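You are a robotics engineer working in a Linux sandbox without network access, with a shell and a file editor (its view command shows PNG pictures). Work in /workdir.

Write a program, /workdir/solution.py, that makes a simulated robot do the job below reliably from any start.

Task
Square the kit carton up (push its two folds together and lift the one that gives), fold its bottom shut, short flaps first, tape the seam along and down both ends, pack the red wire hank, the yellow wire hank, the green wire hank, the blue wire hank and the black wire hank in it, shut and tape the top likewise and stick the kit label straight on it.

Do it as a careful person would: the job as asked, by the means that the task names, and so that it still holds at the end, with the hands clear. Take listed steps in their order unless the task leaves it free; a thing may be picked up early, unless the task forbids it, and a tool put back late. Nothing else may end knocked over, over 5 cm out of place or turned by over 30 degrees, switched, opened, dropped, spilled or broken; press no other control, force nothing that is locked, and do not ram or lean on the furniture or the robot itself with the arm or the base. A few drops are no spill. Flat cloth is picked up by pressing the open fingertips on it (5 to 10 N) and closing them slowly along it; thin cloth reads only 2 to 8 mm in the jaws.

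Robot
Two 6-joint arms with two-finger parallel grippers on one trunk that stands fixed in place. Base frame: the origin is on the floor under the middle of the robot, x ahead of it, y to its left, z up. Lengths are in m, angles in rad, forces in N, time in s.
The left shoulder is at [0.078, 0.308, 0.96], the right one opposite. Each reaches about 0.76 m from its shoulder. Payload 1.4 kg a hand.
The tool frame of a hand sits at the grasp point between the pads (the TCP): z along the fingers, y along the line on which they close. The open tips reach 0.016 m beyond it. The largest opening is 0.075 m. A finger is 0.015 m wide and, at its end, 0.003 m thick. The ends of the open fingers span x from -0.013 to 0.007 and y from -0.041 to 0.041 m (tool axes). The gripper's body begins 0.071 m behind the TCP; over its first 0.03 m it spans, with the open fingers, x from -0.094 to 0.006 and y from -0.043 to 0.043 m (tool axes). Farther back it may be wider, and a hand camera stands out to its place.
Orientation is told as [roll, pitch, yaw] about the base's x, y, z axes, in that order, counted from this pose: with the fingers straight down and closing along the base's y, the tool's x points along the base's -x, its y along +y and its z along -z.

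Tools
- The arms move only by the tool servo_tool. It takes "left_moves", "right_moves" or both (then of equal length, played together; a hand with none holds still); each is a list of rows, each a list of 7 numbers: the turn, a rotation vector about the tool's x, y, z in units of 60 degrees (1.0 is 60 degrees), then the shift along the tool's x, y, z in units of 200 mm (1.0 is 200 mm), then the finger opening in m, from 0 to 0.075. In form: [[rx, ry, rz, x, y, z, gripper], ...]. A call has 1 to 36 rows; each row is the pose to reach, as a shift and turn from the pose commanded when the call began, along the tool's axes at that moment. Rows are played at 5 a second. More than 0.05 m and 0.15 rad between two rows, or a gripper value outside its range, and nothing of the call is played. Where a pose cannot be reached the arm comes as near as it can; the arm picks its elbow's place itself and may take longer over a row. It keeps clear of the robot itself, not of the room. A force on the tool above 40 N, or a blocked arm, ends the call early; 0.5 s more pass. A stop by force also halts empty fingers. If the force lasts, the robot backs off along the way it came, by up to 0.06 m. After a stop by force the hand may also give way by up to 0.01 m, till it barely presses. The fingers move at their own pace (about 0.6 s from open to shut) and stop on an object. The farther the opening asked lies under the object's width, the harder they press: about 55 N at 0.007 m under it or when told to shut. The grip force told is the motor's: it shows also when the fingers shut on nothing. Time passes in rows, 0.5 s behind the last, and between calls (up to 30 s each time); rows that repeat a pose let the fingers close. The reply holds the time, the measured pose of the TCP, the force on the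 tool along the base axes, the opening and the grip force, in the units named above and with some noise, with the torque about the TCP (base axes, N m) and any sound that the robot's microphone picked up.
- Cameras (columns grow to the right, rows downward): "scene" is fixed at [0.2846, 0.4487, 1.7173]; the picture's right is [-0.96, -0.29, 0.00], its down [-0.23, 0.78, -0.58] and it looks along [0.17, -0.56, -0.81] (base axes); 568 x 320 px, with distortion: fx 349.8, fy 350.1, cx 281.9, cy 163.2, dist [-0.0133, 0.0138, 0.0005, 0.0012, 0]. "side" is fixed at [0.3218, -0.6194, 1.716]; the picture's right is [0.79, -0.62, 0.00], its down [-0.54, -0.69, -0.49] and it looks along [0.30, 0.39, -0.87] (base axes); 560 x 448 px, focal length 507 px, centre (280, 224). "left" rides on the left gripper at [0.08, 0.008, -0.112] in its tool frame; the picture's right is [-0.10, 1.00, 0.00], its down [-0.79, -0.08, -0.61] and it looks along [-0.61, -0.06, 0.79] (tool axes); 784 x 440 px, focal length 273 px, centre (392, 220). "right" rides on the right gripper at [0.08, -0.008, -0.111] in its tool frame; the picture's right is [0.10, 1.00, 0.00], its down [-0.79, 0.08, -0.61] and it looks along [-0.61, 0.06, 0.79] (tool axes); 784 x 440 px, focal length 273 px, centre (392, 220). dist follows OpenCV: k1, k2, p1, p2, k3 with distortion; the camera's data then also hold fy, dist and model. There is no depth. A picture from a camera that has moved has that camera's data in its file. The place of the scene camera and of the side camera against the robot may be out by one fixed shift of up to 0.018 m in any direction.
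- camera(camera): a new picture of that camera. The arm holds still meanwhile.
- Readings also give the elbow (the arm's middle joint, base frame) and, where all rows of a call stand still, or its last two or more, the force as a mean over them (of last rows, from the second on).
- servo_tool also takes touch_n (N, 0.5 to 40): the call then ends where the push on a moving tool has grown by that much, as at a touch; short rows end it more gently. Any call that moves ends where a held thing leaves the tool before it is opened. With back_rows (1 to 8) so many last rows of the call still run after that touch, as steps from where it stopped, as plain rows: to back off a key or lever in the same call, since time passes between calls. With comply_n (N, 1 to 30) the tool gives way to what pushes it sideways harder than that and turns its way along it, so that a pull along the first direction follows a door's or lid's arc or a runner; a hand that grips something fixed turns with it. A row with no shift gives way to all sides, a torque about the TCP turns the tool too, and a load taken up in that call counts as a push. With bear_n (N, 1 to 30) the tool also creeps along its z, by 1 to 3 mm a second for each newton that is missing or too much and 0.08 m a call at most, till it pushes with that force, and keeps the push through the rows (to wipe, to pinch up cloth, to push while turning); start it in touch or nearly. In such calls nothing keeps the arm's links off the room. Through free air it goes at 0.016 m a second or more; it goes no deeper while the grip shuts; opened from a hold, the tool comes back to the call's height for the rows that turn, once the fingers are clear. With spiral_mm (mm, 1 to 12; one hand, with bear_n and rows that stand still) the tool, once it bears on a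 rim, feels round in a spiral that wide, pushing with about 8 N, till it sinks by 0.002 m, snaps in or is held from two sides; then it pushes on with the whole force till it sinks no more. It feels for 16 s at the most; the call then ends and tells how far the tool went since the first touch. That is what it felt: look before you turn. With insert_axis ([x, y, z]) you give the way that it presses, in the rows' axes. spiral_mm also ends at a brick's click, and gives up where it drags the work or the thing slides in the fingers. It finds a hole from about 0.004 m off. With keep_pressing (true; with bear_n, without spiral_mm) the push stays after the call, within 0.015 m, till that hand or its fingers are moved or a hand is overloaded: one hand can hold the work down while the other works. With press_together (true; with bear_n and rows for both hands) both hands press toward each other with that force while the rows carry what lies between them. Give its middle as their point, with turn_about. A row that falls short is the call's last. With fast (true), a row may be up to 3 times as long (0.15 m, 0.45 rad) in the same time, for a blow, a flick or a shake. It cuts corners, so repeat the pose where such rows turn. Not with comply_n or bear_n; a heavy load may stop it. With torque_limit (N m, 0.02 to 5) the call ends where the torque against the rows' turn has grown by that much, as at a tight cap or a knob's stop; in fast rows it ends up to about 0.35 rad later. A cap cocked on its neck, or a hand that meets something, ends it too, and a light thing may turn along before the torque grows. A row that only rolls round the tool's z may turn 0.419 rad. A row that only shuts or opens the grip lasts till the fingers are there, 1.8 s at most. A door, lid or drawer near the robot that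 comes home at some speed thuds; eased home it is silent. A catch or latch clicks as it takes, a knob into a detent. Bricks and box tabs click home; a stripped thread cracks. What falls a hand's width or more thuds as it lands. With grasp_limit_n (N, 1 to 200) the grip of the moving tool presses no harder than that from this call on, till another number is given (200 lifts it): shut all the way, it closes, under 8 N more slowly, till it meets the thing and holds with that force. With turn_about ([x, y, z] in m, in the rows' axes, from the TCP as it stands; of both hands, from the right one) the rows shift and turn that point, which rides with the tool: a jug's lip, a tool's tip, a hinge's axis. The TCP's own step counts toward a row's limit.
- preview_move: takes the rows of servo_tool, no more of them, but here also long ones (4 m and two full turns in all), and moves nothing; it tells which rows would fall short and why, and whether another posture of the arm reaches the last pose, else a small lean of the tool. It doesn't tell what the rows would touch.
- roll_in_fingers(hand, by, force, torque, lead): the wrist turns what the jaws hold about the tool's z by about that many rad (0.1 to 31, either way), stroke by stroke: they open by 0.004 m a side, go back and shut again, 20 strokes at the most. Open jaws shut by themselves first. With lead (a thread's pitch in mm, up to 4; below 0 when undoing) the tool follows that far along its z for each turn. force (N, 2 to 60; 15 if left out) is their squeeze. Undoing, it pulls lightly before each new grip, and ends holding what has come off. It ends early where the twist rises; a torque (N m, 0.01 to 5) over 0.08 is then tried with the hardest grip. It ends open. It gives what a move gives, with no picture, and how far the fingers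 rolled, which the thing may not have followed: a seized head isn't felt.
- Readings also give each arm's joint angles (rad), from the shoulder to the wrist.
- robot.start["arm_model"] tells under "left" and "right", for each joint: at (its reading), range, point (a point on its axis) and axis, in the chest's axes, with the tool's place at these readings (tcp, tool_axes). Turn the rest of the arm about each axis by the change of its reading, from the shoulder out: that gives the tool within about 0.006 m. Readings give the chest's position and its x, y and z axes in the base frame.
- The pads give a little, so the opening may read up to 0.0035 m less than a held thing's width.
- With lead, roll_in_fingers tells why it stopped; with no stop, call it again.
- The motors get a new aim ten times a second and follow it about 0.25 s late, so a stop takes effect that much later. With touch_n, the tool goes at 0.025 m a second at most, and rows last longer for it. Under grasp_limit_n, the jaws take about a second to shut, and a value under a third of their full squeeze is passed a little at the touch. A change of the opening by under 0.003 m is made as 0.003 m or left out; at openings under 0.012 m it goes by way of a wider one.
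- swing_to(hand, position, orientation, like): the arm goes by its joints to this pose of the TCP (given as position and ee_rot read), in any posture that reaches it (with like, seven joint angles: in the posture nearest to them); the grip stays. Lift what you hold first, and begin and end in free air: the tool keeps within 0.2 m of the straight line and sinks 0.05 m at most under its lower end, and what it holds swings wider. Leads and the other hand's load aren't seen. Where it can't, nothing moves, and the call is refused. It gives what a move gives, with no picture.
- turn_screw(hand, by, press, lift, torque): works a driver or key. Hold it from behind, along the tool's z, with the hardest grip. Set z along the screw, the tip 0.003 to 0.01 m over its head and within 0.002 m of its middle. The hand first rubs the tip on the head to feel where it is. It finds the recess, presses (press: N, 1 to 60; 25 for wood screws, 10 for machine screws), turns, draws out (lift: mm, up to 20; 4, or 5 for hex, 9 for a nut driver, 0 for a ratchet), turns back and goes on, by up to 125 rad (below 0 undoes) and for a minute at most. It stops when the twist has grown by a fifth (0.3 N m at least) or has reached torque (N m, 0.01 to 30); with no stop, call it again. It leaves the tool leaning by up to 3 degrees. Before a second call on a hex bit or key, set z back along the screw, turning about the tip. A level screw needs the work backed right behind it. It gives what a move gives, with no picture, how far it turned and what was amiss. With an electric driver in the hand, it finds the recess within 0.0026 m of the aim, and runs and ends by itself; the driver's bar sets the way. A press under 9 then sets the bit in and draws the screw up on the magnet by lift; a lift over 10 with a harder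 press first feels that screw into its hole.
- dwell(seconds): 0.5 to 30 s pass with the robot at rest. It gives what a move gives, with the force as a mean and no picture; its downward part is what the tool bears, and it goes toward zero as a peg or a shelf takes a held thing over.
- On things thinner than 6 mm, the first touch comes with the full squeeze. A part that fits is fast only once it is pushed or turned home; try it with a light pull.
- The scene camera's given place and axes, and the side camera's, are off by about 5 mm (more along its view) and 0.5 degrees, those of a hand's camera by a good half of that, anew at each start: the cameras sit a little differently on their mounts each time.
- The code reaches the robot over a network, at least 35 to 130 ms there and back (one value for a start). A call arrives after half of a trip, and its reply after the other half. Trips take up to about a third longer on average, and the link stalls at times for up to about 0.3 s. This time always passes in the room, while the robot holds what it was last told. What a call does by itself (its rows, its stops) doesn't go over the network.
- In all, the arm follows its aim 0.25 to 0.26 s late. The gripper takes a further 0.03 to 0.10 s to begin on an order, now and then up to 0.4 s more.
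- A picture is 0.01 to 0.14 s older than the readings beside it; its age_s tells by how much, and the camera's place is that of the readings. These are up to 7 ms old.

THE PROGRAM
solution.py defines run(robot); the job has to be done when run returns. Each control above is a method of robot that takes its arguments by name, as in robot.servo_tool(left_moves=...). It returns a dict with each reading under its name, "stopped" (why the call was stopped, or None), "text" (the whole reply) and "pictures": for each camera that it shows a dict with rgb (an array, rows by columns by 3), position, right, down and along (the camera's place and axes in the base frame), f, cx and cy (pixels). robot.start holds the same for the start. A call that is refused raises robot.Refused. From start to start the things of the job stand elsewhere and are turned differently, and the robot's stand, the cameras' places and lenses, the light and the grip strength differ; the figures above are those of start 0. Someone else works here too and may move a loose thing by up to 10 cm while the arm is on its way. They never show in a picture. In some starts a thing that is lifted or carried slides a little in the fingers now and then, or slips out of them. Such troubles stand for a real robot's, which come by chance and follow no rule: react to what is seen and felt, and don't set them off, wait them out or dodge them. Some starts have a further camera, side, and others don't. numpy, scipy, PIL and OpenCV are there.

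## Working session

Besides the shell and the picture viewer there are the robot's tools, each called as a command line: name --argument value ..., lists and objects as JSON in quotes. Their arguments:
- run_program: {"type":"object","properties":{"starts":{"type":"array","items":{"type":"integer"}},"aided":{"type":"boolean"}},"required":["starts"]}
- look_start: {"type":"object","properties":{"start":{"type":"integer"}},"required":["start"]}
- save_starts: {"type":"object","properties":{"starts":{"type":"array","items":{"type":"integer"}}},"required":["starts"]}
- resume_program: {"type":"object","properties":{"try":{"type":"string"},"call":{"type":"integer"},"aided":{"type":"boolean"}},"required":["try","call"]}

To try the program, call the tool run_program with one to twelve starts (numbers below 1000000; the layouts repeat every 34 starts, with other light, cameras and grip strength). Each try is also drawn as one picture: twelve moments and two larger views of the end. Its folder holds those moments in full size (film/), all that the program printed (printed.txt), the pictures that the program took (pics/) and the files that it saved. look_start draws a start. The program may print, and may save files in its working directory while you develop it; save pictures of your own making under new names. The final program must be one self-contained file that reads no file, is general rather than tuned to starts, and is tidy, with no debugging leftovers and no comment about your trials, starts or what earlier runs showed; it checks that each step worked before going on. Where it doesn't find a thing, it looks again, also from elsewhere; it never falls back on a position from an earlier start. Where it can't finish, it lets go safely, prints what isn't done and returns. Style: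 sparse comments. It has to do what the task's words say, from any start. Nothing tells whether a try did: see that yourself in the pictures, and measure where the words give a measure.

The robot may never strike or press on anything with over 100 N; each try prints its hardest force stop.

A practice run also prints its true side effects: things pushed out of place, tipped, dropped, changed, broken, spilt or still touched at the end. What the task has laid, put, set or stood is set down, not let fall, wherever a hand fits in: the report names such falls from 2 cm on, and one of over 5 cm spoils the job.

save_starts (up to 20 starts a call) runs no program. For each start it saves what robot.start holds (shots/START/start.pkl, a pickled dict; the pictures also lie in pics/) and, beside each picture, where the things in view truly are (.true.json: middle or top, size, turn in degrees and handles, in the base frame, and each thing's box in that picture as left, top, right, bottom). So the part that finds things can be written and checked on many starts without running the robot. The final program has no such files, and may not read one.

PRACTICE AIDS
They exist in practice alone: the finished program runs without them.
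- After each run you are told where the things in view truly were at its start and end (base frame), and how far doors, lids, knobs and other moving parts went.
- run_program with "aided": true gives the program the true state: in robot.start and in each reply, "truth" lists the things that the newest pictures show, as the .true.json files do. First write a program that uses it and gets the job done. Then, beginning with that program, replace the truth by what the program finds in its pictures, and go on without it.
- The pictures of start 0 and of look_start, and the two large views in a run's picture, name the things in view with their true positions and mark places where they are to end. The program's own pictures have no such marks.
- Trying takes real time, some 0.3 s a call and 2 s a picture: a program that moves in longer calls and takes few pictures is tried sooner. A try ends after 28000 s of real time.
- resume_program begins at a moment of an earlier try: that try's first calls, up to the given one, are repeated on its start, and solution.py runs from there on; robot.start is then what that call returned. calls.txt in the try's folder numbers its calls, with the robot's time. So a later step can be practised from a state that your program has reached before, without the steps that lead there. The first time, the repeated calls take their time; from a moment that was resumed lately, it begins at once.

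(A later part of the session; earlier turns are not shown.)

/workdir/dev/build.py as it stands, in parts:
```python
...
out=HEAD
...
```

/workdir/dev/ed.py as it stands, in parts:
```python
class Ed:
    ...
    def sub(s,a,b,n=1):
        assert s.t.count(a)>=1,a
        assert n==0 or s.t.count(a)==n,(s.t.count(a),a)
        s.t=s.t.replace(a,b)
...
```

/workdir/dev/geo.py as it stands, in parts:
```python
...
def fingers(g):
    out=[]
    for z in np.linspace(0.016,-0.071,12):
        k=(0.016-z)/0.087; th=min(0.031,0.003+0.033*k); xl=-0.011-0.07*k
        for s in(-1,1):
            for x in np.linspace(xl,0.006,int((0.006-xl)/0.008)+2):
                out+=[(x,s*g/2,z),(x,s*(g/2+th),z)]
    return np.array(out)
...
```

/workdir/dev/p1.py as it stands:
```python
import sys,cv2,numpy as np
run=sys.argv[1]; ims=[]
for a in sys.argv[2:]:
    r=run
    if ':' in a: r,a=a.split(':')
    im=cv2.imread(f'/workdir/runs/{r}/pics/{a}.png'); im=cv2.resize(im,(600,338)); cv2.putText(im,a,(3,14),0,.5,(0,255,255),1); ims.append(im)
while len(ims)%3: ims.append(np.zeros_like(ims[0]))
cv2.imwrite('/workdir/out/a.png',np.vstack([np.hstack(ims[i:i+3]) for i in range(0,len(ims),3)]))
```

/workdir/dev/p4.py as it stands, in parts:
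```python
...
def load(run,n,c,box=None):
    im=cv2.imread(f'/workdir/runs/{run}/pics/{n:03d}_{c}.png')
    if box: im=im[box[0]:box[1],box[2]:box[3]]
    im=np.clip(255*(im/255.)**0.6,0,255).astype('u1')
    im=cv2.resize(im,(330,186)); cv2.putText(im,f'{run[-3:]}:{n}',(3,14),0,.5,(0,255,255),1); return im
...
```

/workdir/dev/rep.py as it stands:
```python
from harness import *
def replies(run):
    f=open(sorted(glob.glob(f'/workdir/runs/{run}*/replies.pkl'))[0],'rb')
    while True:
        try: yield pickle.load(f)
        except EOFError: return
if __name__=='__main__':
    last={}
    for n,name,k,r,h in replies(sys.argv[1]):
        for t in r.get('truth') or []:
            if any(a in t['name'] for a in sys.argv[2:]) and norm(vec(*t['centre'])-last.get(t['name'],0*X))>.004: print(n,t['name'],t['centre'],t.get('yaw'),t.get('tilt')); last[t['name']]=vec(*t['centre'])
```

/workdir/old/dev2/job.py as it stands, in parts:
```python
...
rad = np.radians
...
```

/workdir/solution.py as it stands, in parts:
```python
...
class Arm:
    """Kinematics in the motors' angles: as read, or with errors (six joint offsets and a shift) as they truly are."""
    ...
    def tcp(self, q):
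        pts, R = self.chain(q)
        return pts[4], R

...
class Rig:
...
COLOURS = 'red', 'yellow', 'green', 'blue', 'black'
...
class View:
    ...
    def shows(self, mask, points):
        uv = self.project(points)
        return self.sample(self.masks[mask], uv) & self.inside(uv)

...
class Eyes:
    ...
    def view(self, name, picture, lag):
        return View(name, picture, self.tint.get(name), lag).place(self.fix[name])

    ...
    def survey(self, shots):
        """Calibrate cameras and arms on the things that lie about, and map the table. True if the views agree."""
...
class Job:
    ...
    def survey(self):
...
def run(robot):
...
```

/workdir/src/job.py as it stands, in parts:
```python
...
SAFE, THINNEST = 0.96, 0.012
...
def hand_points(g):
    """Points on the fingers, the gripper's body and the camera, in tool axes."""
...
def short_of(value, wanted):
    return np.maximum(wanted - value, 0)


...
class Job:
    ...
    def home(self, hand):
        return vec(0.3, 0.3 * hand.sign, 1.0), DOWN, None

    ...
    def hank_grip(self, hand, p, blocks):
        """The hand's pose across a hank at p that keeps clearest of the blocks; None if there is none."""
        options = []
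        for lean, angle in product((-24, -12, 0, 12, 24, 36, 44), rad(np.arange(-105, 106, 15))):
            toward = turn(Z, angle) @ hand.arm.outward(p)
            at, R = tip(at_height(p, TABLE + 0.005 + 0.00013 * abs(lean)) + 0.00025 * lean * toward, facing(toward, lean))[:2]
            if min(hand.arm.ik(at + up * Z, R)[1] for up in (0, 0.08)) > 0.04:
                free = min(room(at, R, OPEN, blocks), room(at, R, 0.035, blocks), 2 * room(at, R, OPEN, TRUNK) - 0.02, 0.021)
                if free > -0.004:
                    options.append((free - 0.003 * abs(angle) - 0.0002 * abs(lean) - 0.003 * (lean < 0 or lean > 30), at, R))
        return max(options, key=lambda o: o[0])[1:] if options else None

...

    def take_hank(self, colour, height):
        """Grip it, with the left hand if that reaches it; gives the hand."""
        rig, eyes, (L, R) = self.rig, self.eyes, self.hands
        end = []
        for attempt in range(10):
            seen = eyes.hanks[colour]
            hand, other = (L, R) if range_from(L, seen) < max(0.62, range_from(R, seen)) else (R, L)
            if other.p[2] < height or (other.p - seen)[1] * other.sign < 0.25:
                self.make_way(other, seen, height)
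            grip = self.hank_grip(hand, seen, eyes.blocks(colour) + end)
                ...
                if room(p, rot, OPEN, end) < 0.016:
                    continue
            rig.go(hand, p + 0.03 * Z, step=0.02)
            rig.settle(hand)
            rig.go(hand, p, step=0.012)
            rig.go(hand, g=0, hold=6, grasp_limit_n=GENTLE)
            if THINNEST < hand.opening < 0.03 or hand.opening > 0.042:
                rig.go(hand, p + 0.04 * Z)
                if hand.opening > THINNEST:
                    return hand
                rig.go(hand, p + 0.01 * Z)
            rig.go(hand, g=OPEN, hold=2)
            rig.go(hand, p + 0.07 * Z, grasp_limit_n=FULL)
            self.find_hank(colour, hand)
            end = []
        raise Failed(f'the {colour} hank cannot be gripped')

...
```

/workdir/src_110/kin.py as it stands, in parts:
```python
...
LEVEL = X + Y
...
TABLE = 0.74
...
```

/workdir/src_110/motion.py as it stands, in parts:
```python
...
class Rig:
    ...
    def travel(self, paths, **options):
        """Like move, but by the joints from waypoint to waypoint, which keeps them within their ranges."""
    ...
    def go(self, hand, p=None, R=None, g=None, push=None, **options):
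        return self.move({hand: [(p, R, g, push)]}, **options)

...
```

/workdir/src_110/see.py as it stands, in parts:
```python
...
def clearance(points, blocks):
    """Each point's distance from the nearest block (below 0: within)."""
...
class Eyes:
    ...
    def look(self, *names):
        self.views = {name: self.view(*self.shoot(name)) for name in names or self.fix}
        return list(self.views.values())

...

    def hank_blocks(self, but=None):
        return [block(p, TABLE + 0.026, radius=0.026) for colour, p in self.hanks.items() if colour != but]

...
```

```bash
cd /workdir; sed -n 413,506p solution.py | cut -c1-200; grep -n "class Eyes" -A42 solution.py | cut -c1-200; grep -n "def survey" -A24 src/job.py | cut -c1-200; sed -n 1128,1152p solution.py
```

```text
class View:
    """One picture: where its camera stood, and its pixels sorted by colour against the bare table's."""

    def __init__(self, name, picture, tint=None, lag=0):
        self.name = name
        self.told = vec(*picture['position']), np.array([picture[k] for k in ('right', 'down', 'along')], float).T
        self.at, self.axes = self.told
        if name in SIDES:
            place, axes = mount(name)
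            R = self.axes @ axes.T
            self.q = Arm(name).ik(self.at - R @ place, R)[0] - lag
        self.f = vec(picture['f'], picture.get('fy', picture['f']))
        self.centre = vec(picture['cx'], picture['cy']) - 0.5
        self.dist = vec(*picture.get('dist', np.zeros(5)))
        self.size = vec(*picture['rgb'].shape[1::-1])
        rgb = blur(picture['rgb'], 0.8)
        logs = np.log(rgb + 4)
        pixels = np.dstack([logs[..., 0] - logs[..., 1], logs[..., 2] - logs[..., 1], rgb[..., 1]])
        self.tint = self.table_tint(pixels) if tint is None else tint
        r, b, v = pixels[..., 0] - self.tint[0], pixels[..., 1] - self.tint[1], pixels[..., 2] / self.tint[2]
        self.bright, self.redness = v, r
        self.close = self.at[2] < TABLE + 0.25
        self.masks = m = {
            'red': (r > 0.45) & (b > -0.75 * r), 'yellow': (b < -0.55) & (r < -0.46 * b),
            'green': (r < -0.35) & (b < 0.1), 'blue': (b > 0.35) & (r < -0.15),
            'black': (v < (0.15 if self.close else 0.36)) & (np.hypot(r, b - 0.1) < 0.3),
            'tape': (b < -0.6) & (r > -0.3 * b) & (r < -b),
            'bare': (np.hypot(r, b) < 0.09) & (v > 0.4),
            'white': (np.hypot(r, b - 0.14) < 0.08) & (v > 0.7) | (rgb[..., 2] > 235) & (v > 1.15),
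            'slate': (np.hypot(r + 0.14, b - 0.3) < 0.12) & (v > 0.2) & (v < 0.7)}
        m['card'] = (r > 0.1) & (r < 0.42) & (b < -0.1) & (b > -0.65) & (v > 0.1) | m['tape']

    def table_tint(self, pixels):
        uv = self.project(GRID[48:112, 60:230].reshape(-1, 3) + TABLE * Z)
        found = self.sample(pixels, uv[self.inside(uv)])
        found = found[found[:, 2] > 0.7 * np.percentile(found[:, 2], 90)]
        tint = found[np.argmax([(np.abs(found - c)[:, :2].max(1) < 0.03).sum() for c in found[::40]]) * 40]
        for _ in range(3):
            tint = np.median(found[np.abs(found - tint)[:, :2].max(1) < 0.06], 0)
        return tint

    def place(self, fix):
        """fix: the camera's shift and turn on its mount, then its arm's errors."""
        if self.name in SIDES:
            p, R = Arm(self.name, fix[6:]).tcp(self.q)
            place, axes = mount(self.name)
            self.at, self.axes = p + R @ (place + fix[:3]), R @ exp_rot(fix[3:6]) @ axes
        else:
            self.at, self.axes = self.told[0] + fix[:3], exp_rot(fix[3:6]) @ self.told[1]
        return self

    def depth(self, points):
        return (points - self.at) @ self.axes[:, 2]

    def project(self, points):
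        d = (points - self.at) @ self.axes
        xy = d[..., :2] / np.maximum(d[..., 2:], 0.005)
        if self.dist.any():
            k1, k2, p1, p2, k3 = self.dist
            x, y = xy[..., :1], xy[..., 1:]
            r = np.minimum(x * x + y * y, 2)
            xy = xy * (1 + k1 * r + k2 * r * r + k3 * r ** 3 + 2 * p1 * y + 2 * p2 * x) + r * (p2, p1)
        return xy * self.f + self.centre

    def on_level(self, uv, z):
        xy = (uv - self.centre) / self.f
        if self.dist.any():
            xy = cv2.undistortPoints(xy.reshape(1, 1, 2), np.eye(3), self.dist).ravel()
        ray = self.axes @ np.r_[xy, 1]
        return self.at + ray * (z - self.at[2]) / min(ray[2], -1e-3)

    def inside(self, uv, margin=1):
        return ((uv >= margin) & (uv <= self.size - 1 - margin)).all(-1)

    def sample(self, image, uv):
        i = np.clip(np.round(uv), 0, self.size - 1).astype(int)
        return image[i[..., 1], i[..., 0]]

    def shows(self, mask, points):
        uv = self.project(points)
        return self.sample(self.masks[mask], uv) & self.inside(uv)

    def plain(self):
        """The cells of the table that look bare and even."""
        cells = GRID + TABLE * Z
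        shade = self.sample(self.bright, self.project(cells))
        return morph(self.shows('bare', cells), cv2.MORPH_ERODE, 3) & (cv2.erode(shade, disc(3)) > 0.86 * cv2.dilate(shade, disc(3)))

    def silhouette(self, parts):
        mask = np.zeros(self.bright.shape, 'u1')
        for part in parts:
            if self.depth(part).min() > 0.01:
                cv2.fillConvexPoly(mask, cv2.convexHull(self.project(part).round().astype('i4')), 1)
        return mask > 0
807:class Eyes:
808-    def __init__(self, rig):
809-        self.rig = rig
810-        self.fixed = [name for name in rig.robot.start['pictures'] if name not in SIDES]
811-        self.fix, self.tint, self.hanks, self.views = {}, {}, {}, {}
812-        self.carton = self.gun = self.label = None
813-        self.front, self.side, self.board = 0, 1, []
814-
815-    def shoot(self, name):
816-        lag = BACKLASH * np.sign(getattr(self.rig, name).slack) if name in SIDES else 0
817-        return name, self.rig.call('camera', camera=name)['pictures'][name], lag
818-
819-    def view(self, name, picture, lag):
820-        return View(name, picture, self.tint.get(name), lag).place(self.fix[name])
821-
822-    def look(self, *names):
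823-        self.views = {name: self.view(*self.shoot(name)) for name in names or self.fix}
824-        return list(self.views.values())
825-
826-    def sight_hanks(self, views, radius):
827-        sightings = []
828-        for colour in COLOURS:
829-            found = [(view, colour, uv, p) for view in views for uv, p in view.hanks(colour)]
830-            if found:
831-                found = [found[i] for i in agreed([f[3] for f in found], radius)]
832-                weights = [(view.f[0] / norm(p - view.at)) ** 2 for view, _, _, p in found]
833-                self.hanks[colour] = np.average([f[3] for f in found], 0, weights)
834-                sightings += [f[:3] for f in found]
835-        return sightings
836-
837-    def adjust(self, views, sightings, models, reach):
838-        """Fit the cameras' mounts, the joints' offsets and the things' places to all views at once."""
839-        blocks = [(HAND_SPREAD if name in SIDES else FIXED_SPREAD, 0 * fix, fix) for name, fix in self.fix.items()]
840-        blocks += [(vec(0.1, 0.1, 0.002), at_height(p, HANK_Z), p) for p in self.hanks.values()]
841-        blocks += [(np.r_[0.1, 0.1, 1, m.spread], m.state.copy(), m.state) for m in models]
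842-        fringe = np.full(len(self.fix), 0.5)
843-        blocks += [(0 * fringe + 0.4, fringe.copy(), fringe)]
844-        spread, prior, now = (np.concatenate(column) for column in zip(*blocks))
845-        edges = [[(view, *m.outline(view, reach)) for view in views] for m in models]
846-        placed = {}
847-
848-        def misses(x):
849-            for (_, _, values), new in zip(blocks, np.split(prior + x * spread, np.cumsum([len(b[0]) for b in blocks]))):
147:    def survey(self):
148-        rig, eyes = self.rig, self.eyes
149-        shots = [(name, picture, 0) for name, picture in rig.robot.start['pictures'].items()]
150-        for aside in (0, 0.15, -0.15):
151-            for k in range(5):
152-                rig.travel({h: [(*h.arm.tcp(SURVEY[h.side][k] + aside * np.eye(6)[0]), 0)] for h in self.hands}, hold=2)
153-                shots += [eyes.shoot(side) for side in SIDES]
154-            rig.travel({h: [self.home(h)] for h in self.hands})
155-            if eyes.survey(shots + [eyes.shoot(name) for name in eyes.fixed]):
156-                return
157-            shots = []
158-        raise Failed('carton, tape gun and label are not all to be seen')
159-
160-    def best_place(self, wish, outline, limits=lambda p: 0):
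161-        """The place p near wish where outline(p) keeps clear of gun, feeder and leaflet, and the limits are least passed."""
162-        places = GRID[::2, ::2][near(wish, 0.18)[::2, ::2]] + TABLE * Z
163-        outlines = np.array([outline(p) for p in places])
164-        lacks = sum(short_of(clearance(outlines, [thing]).min(1), 0.015) for thing in self.eyes.fixtures()) + limits(places)
165-        return places[np.argmin(np.linalg.norm((places - wish)[:, :2], axis=1) + 8 * lacks)]
166-
167-    def plan(self):
168-        """Choose where to open the carton, to stand it up (bench), to fill it (berth) and to tape it (spot)."""
169-        front, L, R = max(self.eyes.front, 0.23), self.left, self.right
170-        hands = np.vstack([p + (hand_points(g) - TIP) @ rot.T for p, rot, g in at_folds(flat_at(0 * X, -np.pi / 2), 0.011)]) - TABLE * Z
171-        flat = np.vstack([sheet((0.115, 0.17)), hands[hands[:, 2] < 0.1], sheet((0.115, 0.03)) + 0.22 * Y + 0.06 * Z])
        raise Failed('the carton is not to be seen as it should be')

    def confirm(self, goals, height=SAFE, tol=0.02):
        """Go to the goals and look: True if the carton is where it was thought to be."""
        before = self.eyes.carton
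        self.fly(goals, height)
        at_once = self.locate()
        if before.gap(self.eyes.carton) > tol:
            return False
        if not at_once:
            self.fly(goals, height)
        return True

    def survey(self):
        rig, eyes = self.rig, self.eyes
        shots = [(name, picture, 0) for name, picture in rig.robot.start['pictures'].items()]
        for aside in (0, 0.15, -0.15):
            for k in range(5):
                rig.travel({h: [(*h.arm.tcp(SURVEY[h.side][k] + aside * np.eye(6)[0]), 0)] for h in self.hands}, hold=2)
                shots += [eyes.shoot(side) for side in SIDES]
            rig.travel({h: [self.home(h)] for h in self.hands})
            if eyes.survey(shots + [eyes.shoot(name) for name in eyes.fixed]):
                return
            shots = []
        raise Failed('carton, tape gun and label are not all to be seen')
```

```bash
cd /workdir; cat dev/world.py | cut -c1-220; grep -n "^class Hand" -A62 solution.py | cut -c1-200
```

```text
"""Offline: a job with true places and rough table edges for each layout."""
from geo import *
from lay import things
import types
def world(s):
    f=f'/workdir/out/world{s}.pkl'; st=pickle.load(open(f'/workdir/shots/{s}/start.pkl','rb'))
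    job=Job(Rig(types.SimpleNamespace(start=st))); E=job.eyes; E.fix={n:np.zeros(15 if n in SIDES else 6) for n in [*SIDES,*E.fixed]}; th=things(s); g=lambda n:[t for t in th if t['name']==n or n in('gun','hank') and n i
    if g('kit carton'): t=g('kit carton')[0]; a=rad(t['yaw']); E.carton=flat_at(vec(*t['centre'])+.0715*az(a),a)
    else: E.carton=flat_at(vec(.42,-.2,0),rad(-173))
    if g('gun'): t=g('gun')[0]; a=rad(t['yaw']); E.gun=Gun(*(vec(*t['centre'])+.0345*az(a)+.008*cross(Z,az(a)))[:2],a)
    else:
        fg=f'/workdir/out/gun{s}.pkl'
        if not os.path.exists(fg): pickle.dump(E.find_gun([E.view(k,p,0) for k,p in st['pictures'].items()]).state,open(fg,'wb'))
        E.gun=Gun(*pickle.load(open(fg,'rb')))
    t=g('kit label')[0]; E.label=Label(*t['centre'][:2],rad(t['yaw']+90))
    E.hanks={c:at_height(t['centre'],HANK_Z) for c,t in zip(COLOURS,g('hank'))}
    if not os.path.exists(f):
        E.map_table([E.view(k,p,0) for k,p in st['pictures'].items()]*4); pickle.dump((E.front,E.side,E.board),open(f,'wb'))
    E.front,E.side,E.board=pickle.load(open(f,'rb'))
    return job
if __name__=='__main__':
    for s in range(34):
        E=world(s).eyes; print(s,np.round([E.front,E.side],2),E.gun.state.round(2),end='; ')
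183:class Hand:
184-    """One arm: its goal (p, R, g), the joint command that makes up for friction and load, and the readings."""
185-
186-    def __init__(self, side, reply):
187-        self.side, self.sign = side, SIDES[side]
188-        self.told, self.arm = Arm(side), Arm(side)
189-        self.g, self.weight = OPEN, None
190-        self.read(reply)
191-        self.resync()
192-        self.exact = True
193-
194-    def read(self, reply):
195-        s = self.side
196-        self.q = self.told.ik(vec(*reply[s + '_position']), from_rpy(reply[s + '_ee_rot']))[0]
197-        self.pos, self.rot = self.arm.tcp(self.q)
198-        self.force = vec(*reply.get(s + '_mean force', reply[s + '_wrist_force']))
199-        self.opening = reply[s + '_opening']
200-
201-    def resync(self, command=None):
202-        """After a stop, the robot's command is the pose at which it stopped."""
203-        self.p, self.R = self.pos, self.rot
204-        self.goal, self.command = self.q, self.q if command is None else command
205-        self.slack, self.push = np.zeros((2, 6))
206-        self.exact = False
207-
208-    def calibrate(self, errors):
209-        self.arm = Arm(self.side, errors)
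210-        self.p, self.R = self.arm.tcp(self.goal)
211-        self.pos, self.rot = self.arm.tcp(self.q)
212-
213-    def friction(self, q):
214-        """How far each joint stays behind its command."""
215-        return DRY_FRICTION + LOAD_FRICTION * np.abs(levers(q)) * (1.2 if self.weight else 1)
216-
217-    def sag(self, q, push=np.zeros(6)):
218-        """Joint offsets that carry what the hand holds and give a push at the TCP."""
219-        if self.weight:
220-            newtons, centre = self.weight
221-            push = push + np.r_[newtons * Z, cross(self.arm.tcp(q)[1] @ centre, newtons * Z)]
222-        return self.arm.jacobian(q).T @ push / STIFFNESS + BIAS
223-
224-    def firmly(self, direction):
225-        """The hardest push that way at which the arm does not count as blocked."""
226-        J = self.arm.jacobian(self.goal)[:3]
227-        return direction * LONGEST_LEAD / norm(J @ (J.T @ direction / STIFFNESS))
228-
229-
230-def blend(a, b, t):
231-    return a[0] + (b[0] - a[0]) * t, a[1] @ exp_rot(log_rot(a[1].T @ b[1]) * t), b[2], a[3] + (b[3] - a[3]) * t
232-
233-
234-def steps_between(a, b, step, swing):
235-    return max(norm(b[0] - a[0]) / step, norm(log_rot(a[1].T @ b[1])) / swing)
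236-
237-
238-class Rig:
239-    def __init__(self, robot):
240-        self.robot = robot
241-        self.left, self.right = self.hands = Hand('left', robot.start), Hand('right', robot.start)
242-        self.heard = ''
243-
244-    def call(self, name, **args):
245-        reply = getattr(self.robot, name)(**args)
```

```bash
cd /workdir; cat > dev/p7.py <<'E'
import sys,glob,os,json,types,pickle
sys.path.insert(0,'/workdir')
from solution import *
from multiprocessing import Pool
def pic(run,n,c):
    d=json.load(open(f'/workdir/runs/{run}/pics/{n:03d}_{c}.json')); d['rgb']=cv2.imread(f'/workdir/runs/{run}/pics/{n:03d}_{c}.png')[...,::-1].copy(); return d
def listing(run):
    return sorted((int(n),c) for n,c in (os.path.basename(f)[:-4].split('_') for f in glob.glob(f'/workdir/runs/{run}/pics/*.png')))
def eyes_of(run):
    f=f'/workdir/out/eyes_{run}.pkl'; L=listing(run)
    st=pickle.load(open('/workdir/shots/0/start.pkl','rb')); st['pictures']={c:pic(run,0,c) for n,c in L if n==0}
    E=Job(Rig(types.SimpleNamespace(start=st))).eyes
    if not os.path.exists(f):
        ok=E.survey([(c,pic(run,n,c),0) for n,c in L[:2*len(st['pictures'])+8]])
        pickle.dump((E.fix,E.tint,E.board),open(f,'wb'))
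    E.fix,E.tint,E.board=pickle.load(open(f,'rb'))
    return E
def seat(view,colour,p,R):
    x=np.linspace(-0.05,0.05,101)
    strip=p+np.array([[(a,b,0.01) for b in np.linspace(-0.012,0.012,9)] for a in x])@R.T
    on=view.shows(colour,strip).mean(1)>0.3
    return (x[on].min(),x[on].max()) if on.any() else (np.nan,np.nan)
def one(run):
    E=eyes_of(run); nums={n:c for n,c in listing(run) if n}; out=[]
    lone=[n for n in sorted(nums) if nums[n]=='left' and nums.get(n+1)!='right' and n>200]; k=0
    for n in lone:
        nxt=[m for m in sorted(nums) if m>n]
        if len(nxt)>1 and nums[nxt[0]]=='left' and nums.get(nxt[0]+1)=='right' and 6<=nxt[0]-n<=11:
            v=E.view('left',pic(run,nxt[0],'left'),0); v.close=True
            p,R=Arm('left',E.fix['left'][6:]).tcp(v.q)
            lo,hi=seat(v,COLOURS[k],p,R); k+=1
            v0=E.view('left',pic(run,n,'left'),0); R0=Arm('left',E.fix['left'][6:]).tcp(v0.q)[1]
            lean=np.degrees(np.arcsin(-R0[2,0]))
            out.append(f'{nxt[0]} L{lean:3.0f} {lo*1e3:4.0f}..{hi*1e3:3.0f} m{(lo+hi)*500:5.1f}')
    return run[-3:]+' | '+' | '.join(out)
if __name__=='__main__':
    with Pool(2) as P:
        for r in P.map(one,sys.argv[1:]): print(r)
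E
time python dev/p7.py $(cd runs; ls -d 110_start*)
```

```text
120 | 318 L -0  -33.. 22 m -5.5 | 343 L  0   -5.. 22 m  8.5 | 363 L -0  -38.. 22 m -8.0 | 385 L  9    2.. 21 m 11.5 | 406 L 19  -50.. 18 m-16.0
121 | 317 L -0  -37.. 24 m -6.5 | 341 L 24   -8.. 20 m  6.0 | 362 L  0  -41.. 21 m-10.0 | 382 L -0  -31.. 23 m -4.0 | 408 L  0  -50.. 24 m-13.0
122 | 302 L  0  -39.. 22 m -8.5 | 322 L  0  -11.. 20 m  4.5 | 342 L  0  -39.. 21 m -9.0 | 363 L 12  -30.. 17 m -6.5 | 385 L  1  -50.. 33 m -8.5
123 | 261 L 36  -12.. 29 m  8.5 | 285 L -0   -3.. 26 m 11.5 | 305 L -0  -33.. 23 m -5.0 | 325 L  0  -29.. 25 m -2.0 | 345 L -0  -50.. 21 m-14.5
124 | 321 L  1  -37.. 23 m -7.0 | 341 L -0    3.. 24 m 13.5 | 361 L  1  -38.. 20 m -9.0 | 383 L 20  -21.. 17 m -2.0 | 405 L  3  -50.. 18 m-16.0
125 | 328 L  0  -33.. 26 m -3.5 | 348 L 44    4.. 22 m 13.0 | 368 L  0  -28.. 20 m -4.0 | 391 L 24  -17.. 23 m  3.0 | 412 L 12  -50.. 24 m-13.0
126 | 320 L -0  -36.. 21 m -7.5 | 341 L  4    2.. 23 m 12.5 | 364 L 27  -31.. 21 m -5.0 | 384 L 44  -12.. 20 m  4.0 | 411 L  5  -50.. 25 m-12.5
127 | 278 L -0  -38.. 19 m -9.5 | 298 L -0   -4.. 23 m  9.5 | 319 L -0  -30.. 16 m -7.0 | 341 L 15  -25.. 20 m -2.5 | 361 L 36  -50.. 13 m-18.5
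128 | 288 L  0  -32.. 24 m -4.0 | 308 L 44   -7.. 24 m  8.5 | 328 L -0  -30.. 23 m -3.5 | 347 L 12  -28.. 25 m -1.5 | 369 L -0  -35.. 27 m -4.0
129 | 279 L -0  -31.. 20 m -5.5 | 301 L  1    2.. 28 m 15.0 | 321 L -0  -36.. 21 m -7.5 | 341 L 11  -18.. 25 m  3.5 | 365 L 44  -11.. 14 m  1.5
130 | 300 L  0  -37.. 18 m -9.5 | 321 L 12   -6.. 22 m  8.0 | 342 L -0  -41.. 16 m-12.5 | 363 L -0   -8.. 22 m  7.0 | 386 L 24  -50.. 19 m-15.5
131 | 318 L 12  -24.. 18 m -3.0 | 338 L-13    4.. 26 m 15.0 | 360 L 24  -24.. 25 m  0.5 | 379 L -0   -4.. 25 m 10.5 | 401 L  0  -50.. 24 m-13.0
real	0m50.022s
user	1m36.668s
sys	0m0.621s
```

```bash
cd /workdir; grep -n "def park(" -A26 src/job.py | cut -c1-200; grep -n "def take_hank" -A46 src/job.py | grep -n "print" ; grep -n "def ends_taped" -A14 src/job.py | cut -c1-200; cat dev/ed.py; cat dev/build.py; diff -rq src src_110
```

```text
285:    def park(self, hand, colour, area, height):
286-        """Set the held hank down outside the area, near the left hand, or else where it was. True if it is parked."""
287-        rig, eyes = self.rig, self.eyes
288-        wanted = self.parking_place(hand, colour, area)
289-        for place in (wanted, eyes.hanks[colour]):
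290-            grip = self.hank_grip(hand, place, eyes.blocks(colour))
291-            if not grip:
292-                continue
293-            if hand is self.right:
294-                self.make_way(self.left, place, height)
295-            p, R = grip
296-            self.over(hand, p, R, None, height)
297-            rig.go(hand, p + 0.03 * Z)
298-            rig.settle(hand)
299-            rig.go(hand, p + 0.002 * Z, step=0.012)
300-            if hand.pos[2] < p[2] + 0.02:
301-                rig.go(hand, g=OPEN, hold=2)
302-                rig.go(hand, p + 0.07 * Z, grasp_limit_n=FULL)
303-                eyes.hanks[colour] = place
304-                self.find_hank(colour, hand)
305-                print('parked', colour, place, eyes.hanks[colour])
306-                return norm(eyes.hanks[colour] - wanted) < 0.03
307-        raise Failed(f'the {colour} hank cannot be set down')
308-
309-    def clear_hanks(self):
310-        """Lay the hanks that are in the carton's way, or far off, where the left hand has them near."""
311-        hanks, area = self.eyes.hanks, self.work_area()
23:254-            print('hank moved', eyes.hanks[colour] - seen)
27:258-                print('end', end, room(p, rot, OPEN, end))
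825:    def ends_taped(self):
826-        """True if the tape also shows down both end walls."""
827-        rig, eyes, (L, R), (c, s, w) = self.rig, self.eyes, self.hands, self.lid()
828-        if self.tail_tint(eyes.views['right'], -1) < 0.14:
829-            return False
830-        sidelong = tool_axes(leaning(turn(Z, rad(67)) @ s, 74), x=s) @ turn(Z, rad(28))
831-        above = c + 0.07 * s - 0.04 * w + 0.13 * Z, sidelong, 0
832-        rig.travel({L: [self.home(L)], R: [above, (c + 0.18 * s + 0.075 * Z, sidelong, 0)]}, hold=2)
833-        view = eyes.look('right')[0]
834-        rig.travel({R: [above, self.home(R)]})
835-        return self.tail_tint(view, 1) > 0.05
836-
837-    def seal(self):
838-        rig, eyes, L, R = self.rig, self.eyes, self.left, self.right
839-        shut = False
class Ed:
    def __init__(s,p): s.p='/workdir/src/'+p; s.t=open(s.p).read()
    def __enter__(s): return s
    def __exit__(s,e,*a):
        if e is None: open(s.p,'w').write(s.t)
    def sub(s,a,b,n=1):
        assert s.t.count(a)>=1,a
        assert n==0 or s.t.count(a)==n,(s.t.count(a),a)
        s.t=s.t.replace(a,b)
    def span(s,a,b,new):
        i=s.t.index(a); j=s.t.index(b,i+1) if b else len(s.t); s.t=s.t[:i]+new+s.t[j:]
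import re
HEAD='''"""Makes up the kit carton with two soft arms: squares it, folds and tapes its bottom, packs it, tapes its top and labels it."""
from contextlib import suppress
from copy import deepcopy as copy
from itertools import product

import cv2
import numpy as np
from scipy.spatial.transform import Rotation
'''
TITLES={'kin':'Geometry and the arms\' kinematics','motion':'Motion','see':'Vision','job':'The job'}
out=HEAD
for name,title in TITLES.items():
    lines=open(f'/workdir/src/{name}.py').read().split('\n')
    keep=[l for l in lines if not re.match(r'(from \S+ import|import )',l) and not (re.match(r'\s+print\(',l) and 'Stopped, as' not in l and "'Done:'" not in l)]
    out+=f'\n\n# ---- {title}\n\n'+'\n'.join(keep).strip('\n')+'\n'
open('/workdir/solution.py','w').write(out)
```

```bash
cd /workdir/dev; cat t91.py | cut -c1-250; ls -d ../runs/10[5-9]_* | tr '\n' ' '; r=$(ls -d ../runs/108_* | head -1); grep -n "take_hank" $r/log.txt | sed -n 1,14p | cut -c1-260
```

```text
from rep import *
rows=[]
for run in sorted(sum((glob.glob(f'/workdir/runs/{r}*') for r in sys.argv[1:]),[])):
    run=run.split('/')[-1]
    log={int(l.split()[0][1:]):l.split()[2] for l in open(f'/workdir/runs/{run}/log.txt') if l.startswith('#') and len(l.split())>2}
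    prev=None; RS=list(replies(run))
    for i,(n,name,k,r,H) in enumerate(RS):
        if log.get(n,'').startswith('take_hank') and name=='servo_tool':
            for s in SIDES:
                if s+'_moves' in k and k[s+'_moves'][-1][6]==0 and RS[i-1][3].get(s+'_opening',0)>.07:
                    h=RS[i-1][4][s]; tp=h['pos']+h['rot']@TIP
                    hk=[vec(*t['centre']) for t in RS[i-1][3].get('truth') or [] if 'hank' in t['name']]
                    if not hk: continue
                    c=min(hk,key=lambda p:norm(p-tp)); tw=unit(-h['rot'][:,0]*LEVEL); lean=np.degrees(np.arcsin(h['rot'][:,2]@tw))
                    c2=min([vec(*t['centre']) for t in r.get('truth') or [] if 'hank' in t['name']],key=lambda p:norm(p-tp))
                    rows.append((lean,(tp-c)@tw*1000,(tp-c)@cross(Z,tw)*1000,(tp[2]-TABLE)*1000,r[s+'_opening']*1000,RS[i+1][3][s+'_opening']*1000,(c2-c)@tw*1000,run,n,s))
for lo,hi in((-30,-6),(-6,6),(6,18),(18,30),(30,40),(40,50)):
    A=np.array([r[:7] for r in rows if lo<=r[0]<hi])
    if len(A): print(lo,hi,len(A),A.mean(0).round(1),A.std(0).round(1))
for r in rows:
    if r[0]>33 or r[4]<43 or r[5]<43 or abs(r[6])>4: print(np.round(r[:7]),*r[7:])
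../runs/105_start105 ../runs/106_start105 ../runs/107_start100 ../runs/107_start109 ../runs/107_start110 ../runs/107_start111 ../runs/107_start112 ../runs/107_start113 ../runs/107_start114 ../runs/107_start115 ../runs/107_start116 ../runs/107_start117 ../runs/107_start118 ../runs/107_start119 ../runs/108_start100 ../runs/109_start111 ../runs/109_start113 ../runs/109_start115 
```

```bash
cd /workdir/dev; timeout 300 python t91.py 107 108 109 2>&1 | tail -22
```

```text
-30 -6 4 [-15.1   0.1  -0.2   7.8  48.2  48.2   0.1] [5.2 6.1 3.4 1.3 3.6 3.6 0.5]
-6 6 45 [ 0.6  0.5 -1.5  4.2 48.9 48.9  0.1] [1.5 5.7 4.  1.1 3.2 3.2 0.9]
6 18 10 [11.5 -2.  -4.6  4.5 48.8 48.8  0.2] [3.  5.1 3.9 1.3 3.  3.  1.5]
18 30 13 [24.5  4.3 -2.5  5.9 48.9 48.8  0.1] [1.8 2.8 5.4 1.2 3.2 3.3 0.4]
30 40 2 [34.1 -0.2 -1.7  5.5 51.7 51.7  0. ] [1.4 5.2 5.1 1.7 1.4 1.4 0.1]
40 50 14 [43.8 12.3 -3.5  8.6 46.5 51.9 13.9] [ 0.2  7.4  3.9  1.9 14.3  9.  50.1]
[ 44.  20. -10.  11.  45.  45.   0.] 107_start100 459 left
[44.  7.  1.  6. 45. 45.  0.] 107_start109 28 left
[44. 28. -1.  9. 45. 45.  0.] 107_start109 333 left
[44. 23.  1.  9. 63. 63. -0.] 107_start110 296 left
[44.  7. -7. 10. 52. 52. -1.] 107_start110 356 left
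[44.  8.  1.  8. 52. 52.  1.] 107_start112 416 left
[44.  3. -9. 10. 52. 52.  0.] 107_start113 312 left
[44.  6.  3.  9. 64. 64.  0.] 107_start114 303 left
[36.  5.  3.  7. 50. 50. -0.] 107_start115 49 left
[43.  7. -5.  5. 45. 45.  1.] 107_start115 82 right
[44. 13. -5.  9. 45. 45.  0.] 107_start115 355 left
[ 44.  13.  -6.  11.   0.  75. 195.] 107_start116 382 left
[ 0. -5. -5.  4. 54. 54.  5.] 107_start117 304 left
[44. 12. -5. 10. 48. 48.  0.] 107_start117 345 left
[44. 21. -6.  8. 45. 45.  0.] 107_start118 256 left
[43.  4. -4.  6. 50. 50. -1.] 107_start119 300 left
```

```bash
cd /workdir/dev; python - <<'E'
from ed import Ed
with Ed('job.py') as e:
    e.sub("TABLE + 0.005 + 0.00013 * abs(lean)) + 0.00025 * lean * toward","TABLE + 0.005 + 0.00006 * abs(lean)) + 0.00018 * lean * toward")
    e.sub("""                if hand.opening > THINNEST:
                    return hand
                rig.go(hand, p + 0.01 * Z)
""","""                if hand.opening > THINNEST and (attempt > 2 or not self.held_by_tips(hand, colour)):
                    return hand
                rig.go(hand, p + 0.008 * Z)
""")
    e.sub("""    def take_hank(self, colour, height):
""","""    def held_by_tips(self, hand, colour):
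        \"\"\"True if a hank that was taken at a slant hangs too far out of the fingers.\"\"\"
        if hand.R[2, 2] < -np.cos(rad(20)):
            return False
        view = self.eyes.look(hand.side)[0]
        outside = np.linspace((0.026, -0.012, 0.01), (0.026, 0.012, 0.01), 9)
        return view.shows(colour, hand.pos + outside @ hand.rot.T).mean() > 0.3

    def take_hank(self, colour, height):
""")
    e.sub("""        rig.travel({L: [self.home(L)], R: [above, (c + 0.18 * s + 0.075 * Z, sidelong, 0)]}, hold=2)
""","""        beyond = c + 0.18 * s + 0.075 * Z
        beyond -= min(short_of(eyes.from_leaflet(beyond + hand_points(0) @ sidelong.T), 0.005), 0.04) * s
        rig.travel({L: [self.home(L)], R: [above, (beyond, sidelong, 0)]}, hold=2)
""")
with Ed('see.py') as e:
    e.sub("""    def hank_blocks(self, but=None):
""","""    def from_leaflet(self, points):
        \"\"\"How far the points keep in front of the leaflet, which leans back from its foot.\"\"\"
        return clearance((points - 0.43 * (points[:, 2:] - TABLE) * X) * LEVEL, self.board).min()

    def hank_blocks(self, but=None):
""")
E
grep -n "def short_of" -A3 ../src/*.py; grep -n "^LEVEL\|LEVEL =" ../src/*.py; cd ..; for r in runs/110_start1*; do echo $r $(tail -1 $r/calls.txt) $(ls $r/pics/*_right.png | wc -l) ; done
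python - <<'E'
import glob,os
for r in ('110_start121','110_start120'):
    L=sorted((int(n),c) for n,c in (os.path.basename(f)[:-4].split('_') for f in glob.glob(f'/workdir/runs/{r}/pics/*.png')))
    print(r,' '.join(f'{n}{c[0]}' for n,c in L if c in('left','right') and not (c=='right' and (n-1,'left') in L)))
E
```

```text
../src/job.py:73:def short_of(value, wanted):
../src/job.py-74-    return np.maximum(wanted - value, 0)
../src/job.py-75-
../src/job.py-76-
../src/kin.py:6:LEVEL = X + Y
runs/110_start120 541 865.0 s servo_tool 53
runs/110_start121 588 873.9 s servo_tool 59
runs/110_start122 517 798.6 s servo_tool 54
runs/110_start123 482 761.1 s servo_tool 52
runs/110_start124 543 846.2 s servo_tool 57
runs/110_start125 539 847.9 s servo_tool 53
runs/110_start126 547 831.9 s servo_tool 53
runs/110_start127 499 766.9 s servo_tool 53
runs/110_start128 529 834.4 s servo_tool 54
runs/110_start129 501 761.5 s servo_tool 51
runs/110_start130 523 781.4 s servo_tool 51
runs/110_start131 533 816.0 s servo_tool 51
110_start121 0l 0r 2l 6l 10l 14l 18l 29l 47l 53l 68l 70l 80l 85l 95l 100l 133l 138l 150l 156l 173l 178l 190l 195l 210l 217l 226r 230r 266l 271r 274l 285l 290l 301l 310l 317l 326l 330l 335l 341l 350l 354l 362l 371l 375l 382l 391l 395l 399l 408l 417l 419l 433l 438l 449l 454l 469l 475l 484r 487r 498l 506r 509r 520l 529r 532r 567l 572r 575l 579l 587l 596l 605l 609l 617l 621l
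110_start120 0l 0r 2l 5l 10l 14l 18l 28l 46l 53l 71l 73l 83l 88l 90r 99l 104l 138l 143l 156l 162l 177l 182l 194l 199l 215l 221l 230r 233r 270l 275r 278l 288l 293l 305l 312l 318l 327l 331l 337l 343l 352l 356l 363l 372l 376l 385l 394l 398l 406l 415l 417l 432l 437l 449l 454l 469l 475l 484r 487r 520l 525r 528l 532l 541l 550l 559l 563l 571l 575l
```

```bash
cd /workdir; ls runs/110_start121/pics | grep png | awk -F_ '$1>=469 && $1<=575' | tr '\n' ' '; python dev/p1.py 110_start121 475_left 487_right 498_left 499_right 500_scene 509_right 520_left 521_right 532_right 567_left 568_right 572_right; awk '$1>=455 && $1<=545' runs/110_start121/calls.txt | awk '{printf "%s:%s%s ",$1,$2,substr($4,1,2)}'
```

```text
469_left.png 470_right.png 471_scene.png 472_side.png 475_left.png 476_right.png 477_scene.png 478_side.png 484_right.png 487_right.png 498_left.png 499_right.png 500_scene.png 501_side.png 506_right.png 509_right.png 520_left.png 521_right.png 522_scene.png 523_side.png 529_right.png 532_right.png 567_left.png 568_right.png 569_scene.png 570_side.png 572_right.png 575_left.png 455:671.7se 456:673.5se 457:674.6se 458:676.6se 459:677.4sw 460:679.1se 461:680.3se 462:681.3se 463:681.3ca 464:681.4ca 465:681.5ca 466:681.6ca 467:683.2se 468:684.4se 469:686.2se 470:687.9se 471:688.0ca 472:690.6se 473:694.8se 474:694.8ca 475:700.9se 476:702.4se 477:703.4se 478:704.4se 479:706.1se 480:707.3se 481:708.8se 482:710.6se 483:711.6se 484:712.5se 485:712.6ca 486:712.7ca 487:712.8ca 488:712.8ca 489:714.5se 490:715.5se 491:716.4se 492:718.2se 493:719.9se 494:720.0ca 495:722.6se 496:726.8se 497:726.8ca 498:728.8se 499:729.8se 500:730.7se 501:731.7se 502:734.5se 503:736.2se 504:739.0se 505:740.3se 506:742.9se 507:745.9se 508:746.8se 509:748.8se 510:751.2se 511:753.7se 512:756.3se 513:759.3se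 514:760.2se 515:762.6se 516:764.0se 517:765.3se 518:767.5se 519:770.2se 520:773.0se 521:778.0se 522:779.6se 523:780.7se 524:782.5se 525:783.7se 526:785.0se 527:785.8sw 528:787.6se 529:791.6se 530:791.6ca 531:791.7ca 532:791.8ca 533:791.9ca 534:798.9se 535:799.0ca 536:806.2se 537:808.8se 538:808.9ca 539:809.0ca 540:809.0ca 541:809.1ca 542:809.2ca 543:809.3ca 544:809.4ca 545:809.5ca 
```

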